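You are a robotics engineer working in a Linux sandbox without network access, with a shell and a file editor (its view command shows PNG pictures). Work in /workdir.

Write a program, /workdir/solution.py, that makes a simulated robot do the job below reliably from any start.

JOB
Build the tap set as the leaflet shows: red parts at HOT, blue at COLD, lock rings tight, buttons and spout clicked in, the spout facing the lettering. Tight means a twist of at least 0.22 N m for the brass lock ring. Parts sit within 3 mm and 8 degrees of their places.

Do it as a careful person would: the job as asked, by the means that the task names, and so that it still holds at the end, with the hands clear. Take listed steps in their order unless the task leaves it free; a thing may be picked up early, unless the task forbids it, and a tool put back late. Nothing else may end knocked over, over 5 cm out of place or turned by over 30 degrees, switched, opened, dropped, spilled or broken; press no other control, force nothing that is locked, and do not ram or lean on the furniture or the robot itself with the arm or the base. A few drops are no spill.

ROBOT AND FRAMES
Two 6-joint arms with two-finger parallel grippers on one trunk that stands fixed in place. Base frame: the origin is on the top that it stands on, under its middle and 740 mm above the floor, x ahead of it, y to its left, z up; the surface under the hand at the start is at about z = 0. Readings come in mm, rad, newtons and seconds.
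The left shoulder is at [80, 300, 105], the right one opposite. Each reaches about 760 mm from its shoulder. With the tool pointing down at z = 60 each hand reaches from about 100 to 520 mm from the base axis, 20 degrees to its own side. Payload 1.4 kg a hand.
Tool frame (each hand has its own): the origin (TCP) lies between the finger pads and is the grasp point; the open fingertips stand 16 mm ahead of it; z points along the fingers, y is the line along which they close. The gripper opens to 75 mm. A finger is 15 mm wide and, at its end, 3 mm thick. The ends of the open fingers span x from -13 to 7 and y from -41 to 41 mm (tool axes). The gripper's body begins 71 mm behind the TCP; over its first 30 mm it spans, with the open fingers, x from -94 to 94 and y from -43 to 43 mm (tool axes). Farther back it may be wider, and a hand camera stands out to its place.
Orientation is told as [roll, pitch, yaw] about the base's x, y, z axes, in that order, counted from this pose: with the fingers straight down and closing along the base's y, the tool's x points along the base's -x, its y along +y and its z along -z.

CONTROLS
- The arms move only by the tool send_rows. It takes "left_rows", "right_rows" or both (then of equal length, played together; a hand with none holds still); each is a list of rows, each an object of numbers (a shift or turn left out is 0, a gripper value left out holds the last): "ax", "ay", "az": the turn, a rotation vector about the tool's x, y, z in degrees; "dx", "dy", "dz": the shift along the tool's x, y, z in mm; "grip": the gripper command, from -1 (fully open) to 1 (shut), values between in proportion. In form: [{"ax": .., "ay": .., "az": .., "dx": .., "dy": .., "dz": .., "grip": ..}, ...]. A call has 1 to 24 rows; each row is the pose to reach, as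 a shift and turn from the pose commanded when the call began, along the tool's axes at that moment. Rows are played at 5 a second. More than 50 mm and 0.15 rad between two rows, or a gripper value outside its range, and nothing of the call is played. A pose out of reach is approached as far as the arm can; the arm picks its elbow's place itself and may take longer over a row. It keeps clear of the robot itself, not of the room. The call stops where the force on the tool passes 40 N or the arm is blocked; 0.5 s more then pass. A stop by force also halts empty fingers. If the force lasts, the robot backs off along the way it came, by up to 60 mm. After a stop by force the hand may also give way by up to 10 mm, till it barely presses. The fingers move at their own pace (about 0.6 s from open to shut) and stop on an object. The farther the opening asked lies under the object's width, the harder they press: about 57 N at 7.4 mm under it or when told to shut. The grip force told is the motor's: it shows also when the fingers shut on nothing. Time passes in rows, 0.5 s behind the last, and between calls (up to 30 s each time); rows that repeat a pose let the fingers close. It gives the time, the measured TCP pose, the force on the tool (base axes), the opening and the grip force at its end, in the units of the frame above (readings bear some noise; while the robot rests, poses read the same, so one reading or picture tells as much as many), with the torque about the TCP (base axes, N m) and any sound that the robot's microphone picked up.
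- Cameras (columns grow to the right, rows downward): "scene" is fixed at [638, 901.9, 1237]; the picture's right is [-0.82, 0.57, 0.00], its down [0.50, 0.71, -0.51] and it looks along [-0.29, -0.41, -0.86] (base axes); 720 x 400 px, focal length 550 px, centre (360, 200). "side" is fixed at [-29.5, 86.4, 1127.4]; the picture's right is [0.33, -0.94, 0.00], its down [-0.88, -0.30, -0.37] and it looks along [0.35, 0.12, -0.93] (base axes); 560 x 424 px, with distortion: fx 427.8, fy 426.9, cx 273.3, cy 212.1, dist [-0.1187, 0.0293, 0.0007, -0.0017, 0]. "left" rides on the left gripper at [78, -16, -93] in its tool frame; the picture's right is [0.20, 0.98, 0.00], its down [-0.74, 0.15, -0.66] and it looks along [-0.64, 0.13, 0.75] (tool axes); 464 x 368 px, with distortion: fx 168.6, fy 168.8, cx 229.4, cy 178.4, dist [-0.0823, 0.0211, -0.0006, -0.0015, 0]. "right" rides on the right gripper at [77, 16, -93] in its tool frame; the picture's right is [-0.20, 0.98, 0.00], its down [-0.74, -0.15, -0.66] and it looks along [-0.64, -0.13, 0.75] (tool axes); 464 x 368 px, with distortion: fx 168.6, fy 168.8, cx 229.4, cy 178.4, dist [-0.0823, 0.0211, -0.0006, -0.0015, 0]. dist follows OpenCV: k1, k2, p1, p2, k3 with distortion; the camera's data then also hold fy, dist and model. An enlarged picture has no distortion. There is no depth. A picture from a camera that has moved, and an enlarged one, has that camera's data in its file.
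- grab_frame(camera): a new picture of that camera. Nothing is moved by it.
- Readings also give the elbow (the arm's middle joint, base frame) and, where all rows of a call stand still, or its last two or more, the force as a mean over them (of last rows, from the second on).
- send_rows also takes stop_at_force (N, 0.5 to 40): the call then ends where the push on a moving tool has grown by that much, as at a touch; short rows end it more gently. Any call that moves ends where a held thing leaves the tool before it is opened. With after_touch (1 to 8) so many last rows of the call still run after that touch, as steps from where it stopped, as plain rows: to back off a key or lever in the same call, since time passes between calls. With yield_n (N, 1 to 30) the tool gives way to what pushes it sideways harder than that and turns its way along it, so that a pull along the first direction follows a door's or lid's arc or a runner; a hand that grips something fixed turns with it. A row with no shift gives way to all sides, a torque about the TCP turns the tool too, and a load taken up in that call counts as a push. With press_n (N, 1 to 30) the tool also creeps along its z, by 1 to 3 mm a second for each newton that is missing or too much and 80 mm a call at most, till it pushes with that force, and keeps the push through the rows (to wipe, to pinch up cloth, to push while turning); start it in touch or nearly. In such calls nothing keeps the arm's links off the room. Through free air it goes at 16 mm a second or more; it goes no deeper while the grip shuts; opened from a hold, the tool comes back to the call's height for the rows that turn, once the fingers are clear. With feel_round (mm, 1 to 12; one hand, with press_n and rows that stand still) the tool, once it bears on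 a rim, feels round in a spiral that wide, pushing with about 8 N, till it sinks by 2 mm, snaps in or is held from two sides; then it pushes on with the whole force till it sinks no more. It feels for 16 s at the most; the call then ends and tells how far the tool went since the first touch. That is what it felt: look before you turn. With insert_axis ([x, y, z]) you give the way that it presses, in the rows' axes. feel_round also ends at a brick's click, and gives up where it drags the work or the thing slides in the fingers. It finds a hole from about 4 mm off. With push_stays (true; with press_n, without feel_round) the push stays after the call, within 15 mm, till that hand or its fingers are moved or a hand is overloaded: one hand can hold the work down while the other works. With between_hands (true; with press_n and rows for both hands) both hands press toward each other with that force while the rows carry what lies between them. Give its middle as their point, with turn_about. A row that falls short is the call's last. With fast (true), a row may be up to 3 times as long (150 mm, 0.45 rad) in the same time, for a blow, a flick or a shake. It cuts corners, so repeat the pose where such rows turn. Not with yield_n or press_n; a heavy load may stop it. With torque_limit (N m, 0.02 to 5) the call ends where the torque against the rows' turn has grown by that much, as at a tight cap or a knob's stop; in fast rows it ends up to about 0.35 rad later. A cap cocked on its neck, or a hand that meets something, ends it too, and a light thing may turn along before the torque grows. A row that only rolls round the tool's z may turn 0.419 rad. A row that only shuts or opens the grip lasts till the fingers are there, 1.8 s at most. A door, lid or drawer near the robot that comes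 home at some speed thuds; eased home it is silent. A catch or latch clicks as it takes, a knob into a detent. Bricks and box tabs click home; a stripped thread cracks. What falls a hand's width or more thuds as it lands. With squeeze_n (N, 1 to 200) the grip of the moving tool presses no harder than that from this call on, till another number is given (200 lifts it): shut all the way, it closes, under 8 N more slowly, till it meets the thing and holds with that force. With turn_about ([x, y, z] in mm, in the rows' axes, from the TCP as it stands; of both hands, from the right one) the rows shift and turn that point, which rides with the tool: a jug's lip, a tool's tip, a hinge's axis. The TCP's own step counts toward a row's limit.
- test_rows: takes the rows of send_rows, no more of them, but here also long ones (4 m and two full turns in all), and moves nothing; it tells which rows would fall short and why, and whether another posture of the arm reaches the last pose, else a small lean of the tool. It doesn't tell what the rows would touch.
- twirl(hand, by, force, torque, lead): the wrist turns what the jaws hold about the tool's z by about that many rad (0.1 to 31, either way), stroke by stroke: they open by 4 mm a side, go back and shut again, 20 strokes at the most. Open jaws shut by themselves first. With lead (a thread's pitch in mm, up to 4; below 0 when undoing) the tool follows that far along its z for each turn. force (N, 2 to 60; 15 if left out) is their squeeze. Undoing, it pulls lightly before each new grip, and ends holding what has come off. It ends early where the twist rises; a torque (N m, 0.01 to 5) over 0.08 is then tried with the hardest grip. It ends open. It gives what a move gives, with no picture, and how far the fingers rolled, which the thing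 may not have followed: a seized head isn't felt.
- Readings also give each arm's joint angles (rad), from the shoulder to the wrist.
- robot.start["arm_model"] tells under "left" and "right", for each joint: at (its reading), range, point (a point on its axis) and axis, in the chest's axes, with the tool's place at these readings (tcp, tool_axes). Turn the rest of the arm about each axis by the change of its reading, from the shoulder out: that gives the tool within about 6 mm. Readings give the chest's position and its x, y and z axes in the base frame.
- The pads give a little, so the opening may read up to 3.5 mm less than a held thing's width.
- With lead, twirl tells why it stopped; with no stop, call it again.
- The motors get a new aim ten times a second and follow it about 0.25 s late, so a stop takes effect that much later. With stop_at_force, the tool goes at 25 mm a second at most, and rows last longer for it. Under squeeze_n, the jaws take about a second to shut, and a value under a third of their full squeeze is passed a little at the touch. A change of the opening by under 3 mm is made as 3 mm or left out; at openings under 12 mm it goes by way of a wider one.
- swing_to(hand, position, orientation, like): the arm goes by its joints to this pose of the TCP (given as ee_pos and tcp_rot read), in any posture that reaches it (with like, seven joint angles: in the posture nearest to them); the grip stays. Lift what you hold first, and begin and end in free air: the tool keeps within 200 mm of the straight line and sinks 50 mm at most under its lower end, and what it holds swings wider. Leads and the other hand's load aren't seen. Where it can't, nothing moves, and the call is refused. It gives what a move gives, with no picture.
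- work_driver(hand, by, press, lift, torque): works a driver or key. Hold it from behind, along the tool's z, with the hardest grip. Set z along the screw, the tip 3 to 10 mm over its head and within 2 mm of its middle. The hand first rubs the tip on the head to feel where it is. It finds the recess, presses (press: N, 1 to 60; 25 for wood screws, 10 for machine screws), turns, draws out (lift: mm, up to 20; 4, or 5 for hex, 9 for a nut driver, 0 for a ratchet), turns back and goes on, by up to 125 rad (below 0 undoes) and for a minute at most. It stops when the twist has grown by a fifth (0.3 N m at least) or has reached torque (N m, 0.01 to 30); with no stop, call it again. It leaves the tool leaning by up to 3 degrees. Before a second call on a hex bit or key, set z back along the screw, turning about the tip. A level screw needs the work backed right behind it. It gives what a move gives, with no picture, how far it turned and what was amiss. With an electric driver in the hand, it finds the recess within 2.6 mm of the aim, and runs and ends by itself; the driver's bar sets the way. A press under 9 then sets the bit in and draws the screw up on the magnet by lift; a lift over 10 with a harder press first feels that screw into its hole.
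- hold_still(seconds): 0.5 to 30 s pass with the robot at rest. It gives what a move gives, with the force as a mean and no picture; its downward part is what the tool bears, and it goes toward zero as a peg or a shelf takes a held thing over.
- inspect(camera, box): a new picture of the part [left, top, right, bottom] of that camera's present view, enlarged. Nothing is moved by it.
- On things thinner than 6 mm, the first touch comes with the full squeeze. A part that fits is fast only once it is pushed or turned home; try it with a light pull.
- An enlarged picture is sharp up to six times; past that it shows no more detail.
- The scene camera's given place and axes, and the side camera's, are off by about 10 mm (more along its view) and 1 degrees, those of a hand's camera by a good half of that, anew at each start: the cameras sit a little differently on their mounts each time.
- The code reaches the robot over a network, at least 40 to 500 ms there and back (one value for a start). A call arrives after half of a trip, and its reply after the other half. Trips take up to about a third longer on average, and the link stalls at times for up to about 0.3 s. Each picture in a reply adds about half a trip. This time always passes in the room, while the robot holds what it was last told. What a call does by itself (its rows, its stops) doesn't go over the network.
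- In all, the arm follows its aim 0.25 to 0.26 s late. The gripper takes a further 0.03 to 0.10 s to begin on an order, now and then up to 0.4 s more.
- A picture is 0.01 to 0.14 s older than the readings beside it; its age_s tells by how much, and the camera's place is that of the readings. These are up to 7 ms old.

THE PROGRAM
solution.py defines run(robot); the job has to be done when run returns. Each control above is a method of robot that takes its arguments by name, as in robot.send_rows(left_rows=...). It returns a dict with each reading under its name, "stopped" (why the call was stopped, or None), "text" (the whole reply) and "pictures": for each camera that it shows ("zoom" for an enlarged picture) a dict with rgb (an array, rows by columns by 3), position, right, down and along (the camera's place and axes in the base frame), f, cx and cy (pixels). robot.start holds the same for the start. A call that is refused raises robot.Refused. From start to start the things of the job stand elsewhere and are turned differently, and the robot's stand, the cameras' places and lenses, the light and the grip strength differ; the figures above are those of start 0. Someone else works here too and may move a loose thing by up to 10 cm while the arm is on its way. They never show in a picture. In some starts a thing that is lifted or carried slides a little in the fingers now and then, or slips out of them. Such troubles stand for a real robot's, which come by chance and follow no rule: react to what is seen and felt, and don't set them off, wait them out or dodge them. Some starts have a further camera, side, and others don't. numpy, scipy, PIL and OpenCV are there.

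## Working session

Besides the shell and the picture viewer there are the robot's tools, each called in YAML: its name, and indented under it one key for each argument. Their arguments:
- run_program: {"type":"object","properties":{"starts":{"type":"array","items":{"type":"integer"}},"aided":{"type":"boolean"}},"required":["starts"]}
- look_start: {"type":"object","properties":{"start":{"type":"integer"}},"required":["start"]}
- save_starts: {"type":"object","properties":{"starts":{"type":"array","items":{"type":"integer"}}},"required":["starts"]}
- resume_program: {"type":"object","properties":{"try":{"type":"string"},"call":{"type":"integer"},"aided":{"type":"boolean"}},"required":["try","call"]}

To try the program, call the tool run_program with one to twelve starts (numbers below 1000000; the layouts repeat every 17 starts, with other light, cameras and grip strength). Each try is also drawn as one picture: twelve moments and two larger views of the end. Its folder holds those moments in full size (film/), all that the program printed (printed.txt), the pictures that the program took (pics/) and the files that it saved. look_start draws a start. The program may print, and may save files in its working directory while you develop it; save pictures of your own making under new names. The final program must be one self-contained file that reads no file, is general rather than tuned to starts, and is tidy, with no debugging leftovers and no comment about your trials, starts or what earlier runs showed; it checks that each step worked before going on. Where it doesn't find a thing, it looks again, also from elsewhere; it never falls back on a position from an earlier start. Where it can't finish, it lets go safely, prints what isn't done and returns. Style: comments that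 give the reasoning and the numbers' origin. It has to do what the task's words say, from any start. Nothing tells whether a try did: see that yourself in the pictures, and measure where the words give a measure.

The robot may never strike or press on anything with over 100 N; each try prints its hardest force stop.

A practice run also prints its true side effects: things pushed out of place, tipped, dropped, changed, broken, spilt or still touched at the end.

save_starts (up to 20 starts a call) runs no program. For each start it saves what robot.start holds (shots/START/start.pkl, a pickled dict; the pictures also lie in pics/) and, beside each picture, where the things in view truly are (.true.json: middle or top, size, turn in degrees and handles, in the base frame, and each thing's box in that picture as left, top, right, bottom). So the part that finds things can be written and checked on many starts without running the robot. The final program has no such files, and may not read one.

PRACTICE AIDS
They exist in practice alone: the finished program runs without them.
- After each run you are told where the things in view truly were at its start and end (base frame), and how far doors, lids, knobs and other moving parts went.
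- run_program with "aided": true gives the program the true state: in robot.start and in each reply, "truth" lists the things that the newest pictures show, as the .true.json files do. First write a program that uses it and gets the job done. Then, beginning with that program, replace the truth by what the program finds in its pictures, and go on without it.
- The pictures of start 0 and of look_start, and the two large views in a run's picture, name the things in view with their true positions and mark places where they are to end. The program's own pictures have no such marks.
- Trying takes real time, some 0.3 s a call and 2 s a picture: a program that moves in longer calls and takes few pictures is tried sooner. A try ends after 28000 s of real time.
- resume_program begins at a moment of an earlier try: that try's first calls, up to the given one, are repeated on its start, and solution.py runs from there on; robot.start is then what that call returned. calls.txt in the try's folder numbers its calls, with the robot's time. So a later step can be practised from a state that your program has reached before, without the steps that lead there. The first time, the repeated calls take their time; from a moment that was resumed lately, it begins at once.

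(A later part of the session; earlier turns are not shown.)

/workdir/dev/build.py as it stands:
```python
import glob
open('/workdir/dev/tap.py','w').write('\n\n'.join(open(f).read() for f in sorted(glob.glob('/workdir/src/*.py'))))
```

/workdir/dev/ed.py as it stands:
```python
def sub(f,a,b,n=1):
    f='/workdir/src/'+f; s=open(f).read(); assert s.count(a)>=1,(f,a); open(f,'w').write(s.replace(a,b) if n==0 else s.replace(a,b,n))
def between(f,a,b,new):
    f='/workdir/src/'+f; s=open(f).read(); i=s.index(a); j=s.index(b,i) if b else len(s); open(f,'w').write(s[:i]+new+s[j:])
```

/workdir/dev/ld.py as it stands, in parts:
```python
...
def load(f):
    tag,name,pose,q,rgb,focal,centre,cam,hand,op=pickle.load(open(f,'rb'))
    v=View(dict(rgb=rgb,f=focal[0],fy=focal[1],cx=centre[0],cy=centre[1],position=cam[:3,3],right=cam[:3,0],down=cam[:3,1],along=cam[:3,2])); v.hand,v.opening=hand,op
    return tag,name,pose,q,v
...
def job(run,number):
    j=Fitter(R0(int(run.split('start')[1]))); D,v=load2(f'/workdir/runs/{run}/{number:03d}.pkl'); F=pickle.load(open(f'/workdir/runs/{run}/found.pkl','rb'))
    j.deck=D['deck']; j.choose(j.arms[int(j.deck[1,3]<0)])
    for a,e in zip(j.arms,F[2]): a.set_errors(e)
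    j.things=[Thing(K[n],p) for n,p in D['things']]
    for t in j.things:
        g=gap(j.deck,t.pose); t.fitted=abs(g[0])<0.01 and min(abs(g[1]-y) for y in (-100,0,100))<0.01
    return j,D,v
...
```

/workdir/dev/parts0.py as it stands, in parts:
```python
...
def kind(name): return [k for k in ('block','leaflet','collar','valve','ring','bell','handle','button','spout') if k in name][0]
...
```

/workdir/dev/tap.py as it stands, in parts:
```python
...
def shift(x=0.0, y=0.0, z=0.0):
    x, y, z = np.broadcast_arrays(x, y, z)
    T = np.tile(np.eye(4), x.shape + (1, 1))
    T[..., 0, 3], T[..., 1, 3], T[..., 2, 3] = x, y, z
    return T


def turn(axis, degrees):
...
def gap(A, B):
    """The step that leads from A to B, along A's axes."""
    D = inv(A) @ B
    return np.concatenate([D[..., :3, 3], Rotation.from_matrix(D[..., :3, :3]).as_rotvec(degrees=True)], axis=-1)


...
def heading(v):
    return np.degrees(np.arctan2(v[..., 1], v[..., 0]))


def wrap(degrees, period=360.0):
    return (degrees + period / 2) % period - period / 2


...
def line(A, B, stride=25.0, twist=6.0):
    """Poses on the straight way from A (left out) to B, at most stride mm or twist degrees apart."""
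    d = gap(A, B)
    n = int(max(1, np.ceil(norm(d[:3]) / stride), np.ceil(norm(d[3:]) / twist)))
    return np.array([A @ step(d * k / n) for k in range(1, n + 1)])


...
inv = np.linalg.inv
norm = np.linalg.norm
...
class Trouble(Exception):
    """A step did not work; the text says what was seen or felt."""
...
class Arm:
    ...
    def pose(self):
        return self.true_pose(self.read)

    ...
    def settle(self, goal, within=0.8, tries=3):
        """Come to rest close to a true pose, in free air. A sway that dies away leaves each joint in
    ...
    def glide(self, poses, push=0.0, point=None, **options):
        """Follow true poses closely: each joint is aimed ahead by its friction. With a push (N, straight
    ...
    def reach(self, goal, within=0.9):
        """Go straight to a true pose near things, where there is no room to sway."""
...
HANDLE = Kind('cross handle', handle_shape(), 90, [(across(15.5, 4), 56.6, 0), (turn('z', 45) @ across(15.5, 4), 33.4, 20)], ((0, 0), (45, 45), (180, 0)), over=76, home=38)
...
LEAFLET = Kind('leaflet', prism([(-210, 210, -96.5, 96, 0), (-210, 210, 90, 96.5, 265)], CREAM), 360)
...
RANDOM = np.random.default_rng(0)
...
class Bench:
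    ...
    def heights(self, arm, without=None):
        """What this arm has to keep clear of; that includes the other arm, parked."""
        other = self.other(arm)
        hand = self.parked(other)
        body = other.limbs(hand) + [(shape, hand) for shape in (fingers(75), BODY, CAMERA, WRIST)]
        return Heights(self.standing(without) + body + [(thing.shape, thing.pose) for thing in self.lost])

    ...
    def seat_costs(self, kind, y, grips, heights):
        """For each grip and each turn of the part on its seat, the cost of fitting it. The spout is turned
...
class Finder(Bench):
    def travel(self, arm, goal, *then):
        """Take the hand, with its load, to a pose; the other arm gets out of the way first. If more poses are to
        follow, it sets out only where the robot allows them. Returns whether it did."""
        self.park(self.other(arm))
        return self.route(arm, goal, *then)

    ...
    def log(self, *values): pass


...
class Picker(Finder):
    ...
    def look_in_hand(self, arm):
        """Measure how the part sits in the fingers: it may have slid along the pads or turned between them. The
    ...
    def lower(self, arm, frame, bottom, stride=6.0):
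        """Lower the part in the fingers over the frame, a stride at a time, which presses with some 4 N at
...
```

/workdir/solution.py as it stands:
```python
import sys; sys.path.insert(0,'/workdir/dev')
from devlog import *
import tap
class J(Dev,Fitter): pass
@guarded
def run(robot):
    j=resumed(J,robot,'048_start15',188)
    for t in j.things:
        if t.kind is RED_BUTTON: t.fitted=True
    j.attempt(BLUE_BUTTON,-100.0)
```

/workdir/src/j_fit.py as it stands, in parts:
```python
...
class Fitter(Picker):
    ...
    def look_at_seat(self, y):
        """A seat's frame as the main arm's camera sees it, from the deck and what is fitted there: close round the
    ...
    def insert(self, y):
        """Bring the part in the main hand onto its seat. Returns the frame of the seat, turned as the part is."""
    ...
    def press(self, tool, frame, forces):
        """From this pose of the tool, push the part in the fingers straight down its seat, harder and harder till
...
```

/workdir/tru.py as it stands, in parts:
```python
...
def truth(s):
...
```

```bash
cd /workdir; python3 - <<'E'
import sys; sys.path.insert(0,'dev')
from ed import *
between('j_fit.py',"        for _ in range(4):\n            costs = self.seat_costs(","    def press(",'''        for radius in (2.0, 3.5, 2.0, 3.0):
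            costs = self.seat_costs(kind, y, inv(arm.held)[None], self.heights(arm))[0]
            if not np.isfinite(costs.min()):
                raise Trouble('the %s sits too badly in the fingers to be fitted' % kind.name)
            turned = kind.turns[costs.argmin()]
            over = self.deck @ shift(y=y, z=kind.over) @ turned @ inv(arm.held)
            if norm(gap(arm.pose, over)[:3]) > 15:
                self.travel(arm, over)
            arm.settle(over, 1.5, 2)
            self.look_in_hand(arm)
            frame, height = self.look_at_seat(y) @ turned, kind.over - 7
            # The chamfers lead a part in from 1.5 mm off. Where it stands on a rim instead, the soft arm cannot rub
            # it across, so it is raised and tried at six spots round about; the handle's square is also turned a little.
            ways = turn('z', RANDOM.uniform(0, 60) + np.array([0, 120, 240, 60, 180, 300]))[:, :3, 0]
            for spot in [frame, *frame @ shift(*radius * ways.T) @ turn('z', (kind is HANDLE) * 2 * radius * ways[:, 0])]:
                arm.reach(shift(z=height + 3) @ spot @ inv(arm.held), 0.6)
                height = self.lower(arm, spot, bottom)
                self.log('low', gap(frame, arm.pose @ arm.held), gap(frame, spot)[:2])
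                if height < kind.home + kind.proud:
                    return frame
            arm.glide(line(arm.pose, shift(z=kind.over - height) @ arm.pose, 7.0))
        raise Trouble('the %s does not go onto its seat' % kind.name)

''')
E
python3 dev/build.py; awk '$1>=1368 && $1<=1386' runs/048_start34/moves.txt | cut -c1-170; cat > /tmp/lf.py <<'E'
import sys,re; sys.path.insert(0,'/workdir/dev')
from ld import *
from tru import truth
for d in sorted(glob.glob('/workdir/runs/04[058]_start*')):
    try: deck,F=pickle.load(open(d+'/found.pkl','rb'))[:2]
    except OSError: continue
    n=int(d.split('start')[1]); t=[t for t in truth(n%17) if 'leaflet' in t['name']][0]; p=[p for m,p in F if m=='leaflet'][0]
    print(d[14:],(p[:2,3]-t['centre'][:2]).round(),round(wrap(heading(p[:,0])-t['yaw'],180)),end=' | ')
j,D,v=job('048_start34',173); a=j.main
from scipy.spatial import cKDTree
L=[t for t in j.things if t.kind is LEAFLET][0]; print(L.pose.round(2))
E
python3 /tmp/lf.py; grep -h "MOVED tap set\|MOVED valve block" runs/04[0-9]*/log.txt | head -20
```

```text
1370 l follow route 16 at [442.1 394.8  63.1] q [  4.  26.  75.  78. -10.  88.] cmd-read [-0.13  0.15  0.07 -0.09  0.19  0.24] F [-5.6  0.1 -1.5]
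1374 l settle go_in 8 at [444.9 395.5  45.6] q [  4.  30.  73.  78. -10.  89.] cmd-read [-0.09 -0.4   0.02  0.   -0.16  0.09] F [ 2.7  0.1 -0.2]
1376 l settle go_in 8 at [446.7 394.6  48.6] q [  4.  30.  73.  78. -10.  88.] cmd-read [ 0.1  -0.4   0.36 -0.    0.03  0.32] F [ 1.9  0.2 -0.1]
1378 l glide reach 6 at [442.8 403.4  19.4] q [  5.  31.  78.  71. -10.  90.] cmd-read [ 0.04  0.99  0.8  -1.12 -0.07  0.17] F [-1.7 -0.8  2.4]
1379 l glide reach 2 at [442.6 402.1  17.8] q [  5.  31.  79.  71. -10.  90.] cmd-read [-0.17  1.13  0.62 -1.09 -0.25 -0.3 ] F [-1.6  0.3  2.9]
1380 l glide reach 2 at [442.4 403.3  17.6] q [  5.  31.  79.  71. -10.  90.] cmd-read [-0.17  1.29  0.49 -1.21 -0.28 -0.4 ] F [-0.9 -0.9  2.6]
1381 l glide reach 2 at [442.7 402.2  15.6] q [  5.  31.  79.  71. -10.  90.] cmd-read [-0.23  1.13  0.52 -1.29 -0.3  -0.52] F [-1.8  1.   2.4]
1382 l glide reach 2 at [442.8 402.2  14.9] q [  5.  31.  79.  71. -10.  90.] cmd-read [-0.03  1.11  0.47 -1.18 -0.21 -0.35] F [-2.1  0.5  2.7]
1386 l glide lift 7 at [441.4 403.8  41.6] q [  5.  30.  75.  77. -11.  90.] cmd-read [-0.09 -1.33 -0.31  0.26 -0.35 -0.04] F [-2.6 -0.6 -3.2]
040_start1 [-4. -5.] 0 | 040_start12 [ 2. -1.] -1 | 040_start15 [-0.  4.] -1 | 040_start2 [-0.  6.] -1 | 040_start3 [-5. -1.] 1 | 040_start5 [ 3. -2.] -2 | 040_start6 [-3.  3.] -1 | 040_start7 [ 4. -3.] 0 | 040_start8 [2. 2.] -2 | 045_start15 [0. 4.] -2 | 045_start17 [-2.  2.] -1 | 045_start20 [0. 2.] 0 | 045_start21 [-1. -8.] 0 | 045_start22 [ 4. -3.] 0 | 045_start26 [ 2. -6.] 2 | 045_start28 [-2.  0.] 2 | 045_start6 [-3.  2.] 0 | 048_start15 [0. 3.] -1 | 048_start17 [1. 2.] -2 | 048_start23 [-0.  4.] 1 | 048_start32 [-3.  3.] 0 | 048_start34 [ 7. -0.] -2 | 048_start37 [-4.  3.] 1 | 048_start45 [ 2. -3.] 2 | 048_start62 [-1.  2.] 1 | [[  0.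     1.     0.   566.83]
 [ -1.     0.     0.   101.85]
 [  0.     0.     1.     0.  ]
 [  0.     0.     0.     1.  ]]
1170 MOVED valve block [344.  55.  13.] -> [344.  53.  13.] yaw -90.0 -91.0 tilt 0 since 1168
 769 MOVED tap set leaflet [ 591. -320.  133.] -> [ 595. -321.  133.] yaw -91.0 -90.0 tilt 0 since 767
1428 MOVED valve block [337.  31.  13.] -> [335.  30.  13.] yaw -88.0 -89.0 tilt 0 since 1426
1378 MOVED tap set leaflet [560. 102. 133.] -> [564. 101. 133.] yaw -88.0 -89.0 tilt 0 since 1376
```

```bash
cd /workdir && python3 dev/build.py && cp dev/full.py solution.py && cat dev/full.py && wc -l src/*.py && cat dev/lg.sh
```

```text
import sys; sys.path.insert(0,'/workdir/dev')
from devlog import *
import tap
class J(Dev,Fitter): pass
tap.Fitter=J
@guarded
def run(robot):
    tap.run(robot); print('END',time.process_time(),file=LOG)
   493 src/a_core.py
    99 src/b_shapes.py
   171 src/b_things.py
   184 src/c_fit.py
    51 src/d_colour.py
   132 src/e_room.py
    75 src/f_calib.py
   120 src/f_search.py
   285 src/g_bench.py
   276 src/h_find.py
   199 src/i_work.py
   324 src/j_fit.py
  2409 total
#!/bin/bash
# lg.sh run [starts]: short account of each try
r=$1; shift
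for d in $(ls -d /workdir/runs/${r}_start* | sort -t t -k3 -n); do s=${d##*start}; [ -n "$1" ] && [[ ! " $* " =~ " $s " ]] && continue
echo "== $s"; grep -E "TROUBLE|NO LOOK|>> |Error|END|turn spout|MOVED (valve block|tap set)" $d/log.txt | grep -v -E "torque grew|'heard': 'snap'" | cut -c1-220 | head -${N:-14}; done
```

run_program:
  starts: [49,66,51,54,79,68]
  aided: true

```text
start 49: the program ran to its end; ended at 8908 s after 7792 calls; force stops 0; side effects: tap block tipped; tap block was pushed out of place; picture: runs/052_start49/film.png
truly, at the start (base frame, mm): red valve middle [218.0, 205.0, 38.0], turned 20.0 degrees; silver bell cover middle [217.0, -433.0, 19.0], turned 169.0 degrees; gold cross handle middle [87.0, -626.0, 11.0], turned -61.0 degrees; blue valve middle [9.0, -122.0, 38.0], turned 21.0 degrees; silver bell cover middle [244.0, -559.0, 19.0], turned 166.0 degrees; gold cross handle middle [322.0, -260.0, 11.0], turned -133.0 degrees; gold spout collar middle [378.0, 91.0, 7.0], turned 115.0 degrees; brass lock ring middle [-19.0, 207.0, 8.0], turned 46.0 degrees; red button middle [122.0, -127.0, 6.0], turned 16.0 degrees; brass lock ring middle [162.0, 180.0, 8.0], turned 62.0 degrees; blue button middle [159.0, -238.0, 6.0], turned 140.0 degrees; silver spout middle [262.0, -9.0, 72.0], turned -2.0 degrees; tap set leaflet middle [517.0, -198.0, 133.0], turned -95.0 degrees; valve block middle [199.0, 33.0, 13.0], turned -92.0 degrees
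truly, at the end (base frame, mm): red valve middle [239.0, -100.0, 86.0], turned 3.0 degrees; silver bell cover middle [239.0, -100.0, 75.0], turned -99.0 degrees; gold cross handle middle [239.0, -300.0, 105.0], turned 0.0 degrees; blue valve middle [239.0, -299.0, 86.0], turned 0.0 degrees; silver bell cover middle [239.0, -300.0, 75.0], turned -139.0 degrees; gold cross handle middle [239.0, -100.0, 105.0], turned -90.0 degrees; gold spout collar middle [239.0, -200.0, 63.0], turned 69.0 degrees; brass lock ring middle [239.0, -300.0, 69.0], turned 47.0 degrees; red button middle [239.0, -100.0, 122.0], turned 28.0 degrees; brass lock ring middle [239.0, -100.0, 69.0], turned -107.0 degrees; blue button middle [239.0, -299.0, 122.0], turned -98.0 degrees; silver spout middle [249.0, 25.0, 32.0], turned 15.0 degrees; valve block middle [179.0, 60.0, 37.0], turned -58.0 degrees
lock ring: the lock ring is not where it was
lock ring: the fingers shut to 0 mm on the lock ring
lock ring: the fingers met something on their way
lock ring: the fingers met something on their way
cross handle: the fingers shut to 0 mm on the cross handle
spout: no loose spout is found
spout: no loose spout is found
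spout: no loose spout is found
spout: no loose spout is found
spout: no loose spout is found
spout: no loose spout is found
spout: no loose spout is found
spout: no loose spout is found
Not done: the spout is not fitted, nor is any part that comes after it.

start 66: the program ran to its end; ended at 2522 s after 2107 calls; force stops 0; side effects: none; picture: runs/052_start66/film.png
truly, at the start (base frame, mm): red valve middle [218.0, 205.0, 38.0], turned 20.0 degrees; silver bell cover middle [217.0, -433.0, 19.0], turned 169.0 degrees; gold cross handle middle [87.0, -626.0, 11.0], turned -61.0 degrees; blue valve middle [9.0, -122.0, 38.0], turned 21.0 degrees; silver bell cover middle [244.0, -559.0, 19.0], turned 166.0 degrees; gold cross handle middle [322.0, -260.0, 11.0], turned -133.0 degrees; gold spout collar middle [378.0, 91.0, 7.0], turned 115.0 degrees; brass lock ring middle [-19.0, 207.0, 8.0], turned 46.0 degrees; red button middle [122.0, -127.0, 6.0], turned 16.0 degrees; brass lock ring middle [162.0, 180.0, 8.0], turned 62.0 degrees; blue button middle [159.0, -238.0, 6.0], turned 140.0 degrees; silver spout middle [262.0, -9.0, 72.0], turned -2.0 degrees; tap set leaflet middle [517.0, -198.0, 133.0], turned -95.0 degrees; valve block middle [199.0, 33.0, 13.0], turned -92.0 degrees
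truly, at the end (base frame, mm): silver bell cover middle [239.0, -100.0, 75.0], turned -80.0 degrees; gold cross handle middle [239.0, -101.0, 105.0], turned 90.0 degrees; blue valve middle [239.0, -300.0, 86.0], turned 2.0 degrees; silver bell cover middle [239.0, -300.0, 75.0], turned -139.0 degrees; gold cross handle middle [288.0, -295.0, 11.0], turned 131.0 degrees; gold spout collar middle [378.0, 91.0, 7.0], turned 115.0 degrees; brass lock ring middle [239.0, -300.0, 69.0], turned -52.0 degrees; red button middle [122.0, -127.0, 6.0], turned 16.0 degrees; brass lock ring middle [239.0, -100.0, 69.0], turned 6.0 degrees; blue button middle [159.0, -238.0, 6.0], turned 140.0 degrees; silver spout middle [263.0, -9.0, 72.0], turned -2.0 degrees; valve block middle [199.0, 33.0, 13.0], turned -92.0 degrees
cross handle: the fingers shut to 0 mm on the cross handle
cross handle: neither hand can take the cross handle where it lies
cross handle: neither hand can take the cross handle where it lies
cross handle: neither hand can take the cross handle where it lies
cross handle: neither hand can take the cross handle where it lies
cross handle: neither hand can take the cross handle where it lies
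cross handle: no loose cross handle is found
cross handle: neither hand can take the cross handle where it lies
cross handle: neither hand can take the cross handle where it lies
cross handle: neither hand can take the cross handle where it lies
cross handle: no loose cross handle is found
cross handle: neither hand can take the cross handle where it lies
Not done: the cross handle is not fitted, nor is any part that comes after it.

start 51: the program ran to its end; ended at 1141 s after 773 calls; force stops 0; side effects: none; picture: runs/052_start51/film.png
truly, at the start (base frame, mm): red valve middle [408.0, 296.0, 38.0], turned -75.0 degrees; silver bell cover middle [196.0, 299.0, 19.0], turned 8.0 degrees; gold cross handle middle [221.0, -167.0, 11.0], turned -112.0 degrees; blue valve middle [121.0, 463.0, 38.0], turned 43.0 degrees; silver bell cover middle [314.0, -90.0, 19.0], turned 147.0 degrees; gold cross handle middle [223.0, -69.0, 11.0], turned -10.0 degrees; gold spout collar middle [613.0, 480.0, 7.0], turned 3.0 degrees; brass lock ring middle [361.0, 613.0, 8.0], turned 37.0 degrees; red button middle [118.0, 378.0, 6.0], turned 78.0 degrees; brass lock ring middle [233.0, 543.0, 8.0], turned -80.0 degrees; blue button middle [121.0, 122.0, 6.0], turned -175.0 degrees; silver spout middle [406.0, 413.0, 14.0], turned 96.0 degrees; valve block middle [294.0, 455.0, 13.0], turned -90.0 degrees; tap set leaflet middle [560.0, 102.0, 133.0], turned -88.0 degrees
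truly, at the end (base frame, mm): red valve middle [289.0, 300.0, 86.0], turned -90.0 degrees; silver bell cover middle [289.0, 300.0, 75.0], turned -29.0 degrees; gold cross handle middle [288.0, 100.0, 105.0], turned 1.0 degrees; blue valve middle [289.0, 100.0, 86.0], turned 0.0 degrees; silver bell cover middle [289.0, 100.0, 75.0], turned 165.0 degrees; gold cross handle middle [289.0, 300.0, 105.0], turned 90.0 degrees; gold spout collar middle [288.0, 200.0, 63.0], turned -39.0 degrees; brass lock ring middle [289.0, 100.0, 69.0], turned -111.0 degrees; red button middle [289.0, 300.0, 122.0], turned 170.0 degrees; brass lock ring middle [289.0, 300.0, 69.0], turned -149.0 degrees; blue button middle [289.0, 100.0, 122.0], turned -151.0 degrees; silver spout middle [252.0, 200.0, 116.0], turned -89.0 degrees; valve block middle [294.0, 455.0, 13.0], turned -90.0 degrees
The tap set is built.

start 54: the program ran to its end; ended at 1422 s after 880 calls; force stops 0; side effects: none; picture: runs/052_start54/film.png
truly, at the start (base frame, mm): red valve middle [406.0, 212.0, 38.0], turned 127.0 degrees; silver bell cover middle [292.0, 0.0, 19.0], turned -34.0 degrees; gold cross handle middle [409.0, -98.0, 11.0], turned -110.0 degrees; blue valve middle [148.0, 221.0, 38.0], turned 67.0 degrees; silver bell cover middle [422.0, 98.0, 19.0], turned 153.0 degrees; gold cross handle middle [232.0, -191.0, 11.0], turned -39.0 degrees; gold spout collar middle [118.0, 492.0, 7.0], turned 169.0 degrees; brass lock ring middle [230.0, 620.0, 8.0], turned -41.0 degrees; red button middle [209.0, 435.0, 6.0], turned 31.0 degrees; brass lock ring middle [361.0, 636.0, 8.0], turned -96.0 degrees; blue button middle [183.0, 266.0, 6.0], turned 34.0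 degrees; silver spout middle [362.0, 413.0, 44.0], turned 69.0 degrees; tap set leaflet middle [627.0, 214.0, 133.0], turned -102.0 degrees; valve block middle [344.0, 508.0, 13.0], turned -89.0 degrees
truly, at the end (base frame, mm): red valve middle [339.0, 350.0, 86.0], turned 90.0 degrees; silver bell cover middle [338.0, 150.0, 75.0], turned -16.0 degrees; gold cross handle middle [339.0, 349.0, 105.0], turned -89.0 degrees; blue valve middle [339.0, 151.0, 86.0], turned -179.0 degrees; silver bell cover middle [339.0, 350.0, 75.0], turned -108.0 degrees; gold cross handle middle [339.0, 151.0, 105.0], turned 0.0 degrees; gold spout collar middle [338.0, 250.0, 63.0], turned 91.0 degrees; brass lock ring middle [339.0, 150.0, 69.0], turned 137.0 degrees; red button middle [339.0, 350.0, 122.0], turned 3.0 degrees; brass lock ring middle [339.0, 350.0, 69.0], turned -145.0 degrees; blue button middle [339.0, 151.0, 122.0], turned -27.0 degrees; silver spout middle [302.0, 250.0, 116.0], turned -90.0 degrees; valve block middle [344.0, 508.0, 13.0], turned -89.0 degrees
lock ring: the lock ring is not where it was
The tap set is built.

start 79: the program ran to its end; ended at 1167 s after 774 calls; force stops 0; side effects: none; picture: runs/052_start79/film.png
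truly, at the start (base frame, mm): red valve middle [133.0, -234.0, 38.0], turned -38.0 degrees; silver bell cover middle [183.0, -586.0, 19.0], turned -167.0 degrees; gold cross handle middle [502.0, -705.0, 11.0], turned 87.0 degrees; blue valve middle [191.0, -16.0, 38.0], turned -179.0 degrees; silver bell cover middle [522.0, -559.0, 19.0], turned 139.0 degrees; gold cross handle middle [135.0, -414.0, 11.0], turned 25.0 degrees; gold spout collar middle [205.0, 70.0, 7.0], turned -13.0 degrees; brass lock ring middle [111.0, 47.0, 8.0], turned 85.0 degrees; red button middle [175.0, -174.0, 6.0], turned 10.0 degrees; brass lock ring middle [356.0, 40.0, 8.0], turned 118.0 degrees; blue button middle [268.0, -322.0, 6.0], turned -102.0 degrees; silver spout middle [441.0, -70.0, 27.0], turned 10.0 degrees; tap set leaflet middle [623.0, -239.0, 133.0], turned -90.0 degrees; valve block middle [356.0, -66.0, 13.0], turned -95.0 degrees
truly, at the end (base frame, mm): red valve middle [339.0, -200.0, 86.0], turned 180.0 degrees; silver bell cover middle [339.0, -400.0, 75.0], turned -112.0 degrees; gold cross handle middle [339.0, -400.0, 105.0], turned 89.0 degrees; blue valve middle [338.0, -400.0, 86.0], turned 90.0 degrees; silver bell cover middle [339.0, -201.0, 75.0], turned -175.0 degrees; gold cross handle middle [339.0, -200.0, 105.0], turned 0.0 degrees; gold spout collar middle [339.0, -301.0, 63.0], turned -88.0 degrees; brass lock ring middle [339.0, -400.0, 69.0], turned -27.0 degrees; red button middle [339.0, -200.0, 122.0], turned -5.0 degrees; brass lock ring middle [339.0, -200.0, 69.0], turned 1.0 degrees; blue button middle [338.0, -400.0, 122.0], turned -110.0 degrees; silver spout middle [302.0, -301.0, 116.0], turned -89.0 degrees
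spout: the spout is not seen on its seat
The tap set is built.

start 68: the program ran to its end; ended at 1191 s after 806 calls; force stops 0; side effects: none; picture: runs/052_start68/film.png
truly, at the start (base frame, mm): red valve middle [408.0, 296.0, 38.0], turned -75.0 degrees; silver bell cover middle [196.0, 299.0, 19.0], turned 8.0 degrees; gold cross handle middle [221.0, -167.0, 11.0], turned -112.0 degrees; blue valve middle [121.0, 463.0, 38.0], turned 43.0 degrees; silver bell cover middle [314.0, -90.0, 19.0], turned 147.0 degrees; gold cross handle middle [223.0, -69.0, 11.0], turned -10.0 degrees; gold spout collar middle [613.0, 480.0, 7.0], turned 3.0 degrees; brass lock ring middle [361.0, 613.0, 8.0], turned 37.0 degrees; red button middle [118.0, 378.0, 6.0], turned 78.0 degrees; brass lock ring middle [233.0, 543.0, 8.0], turned -80.0 degrees; silver spout middle [406.0, 413.0, 14.0], turned 96.0 degrees; valve block middle [294.0, 455.0, 13.0], turned -90.0 degrees; tap set leaflet middle [560.0, 102.0, 133.0], turned -88.0 degrees
truly, at the end (base frame, mm): red valve middle [289.0, 300.0, 86.0], turned -90.0 degrees; silver bell cover middle [289.0, 300.0, 75.0], turned -7.0 degrees; gold cross handle middle [288.0, 100.0, 105.0], turned 1.0 degrees; blue valve middle [288.0, 100.0, 86.0], turned 0.0 degrees; silver bell cover middle [288.0, 100.0, 75.0], turned 152.0 degrees; gold cross handle middle [289.0, 301.0, 105.0], turned 90.0 degrees; gold spout collar middle [289.0, 200.0, 63.0], turned -34.0 degrees; brass lock ring middle [289.0, 100.0, 69.0], turned -112.0 degrees; red button middle [289.0, 300.0, 122.0], turned -178.0 degrees; brass lock ring middle [289.0, 300.0, 69.0], turned -149.0 degrees; blue button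 middle [288.0, 100.0, 122.0], turned 173.0 degrees; silver spout middle [252.0, 199.0, 116.0], turned -89.0 degrees; valve block middle [294.0, 455.0, 13.0], turned -90.0 degrees
The tap set is built.
```

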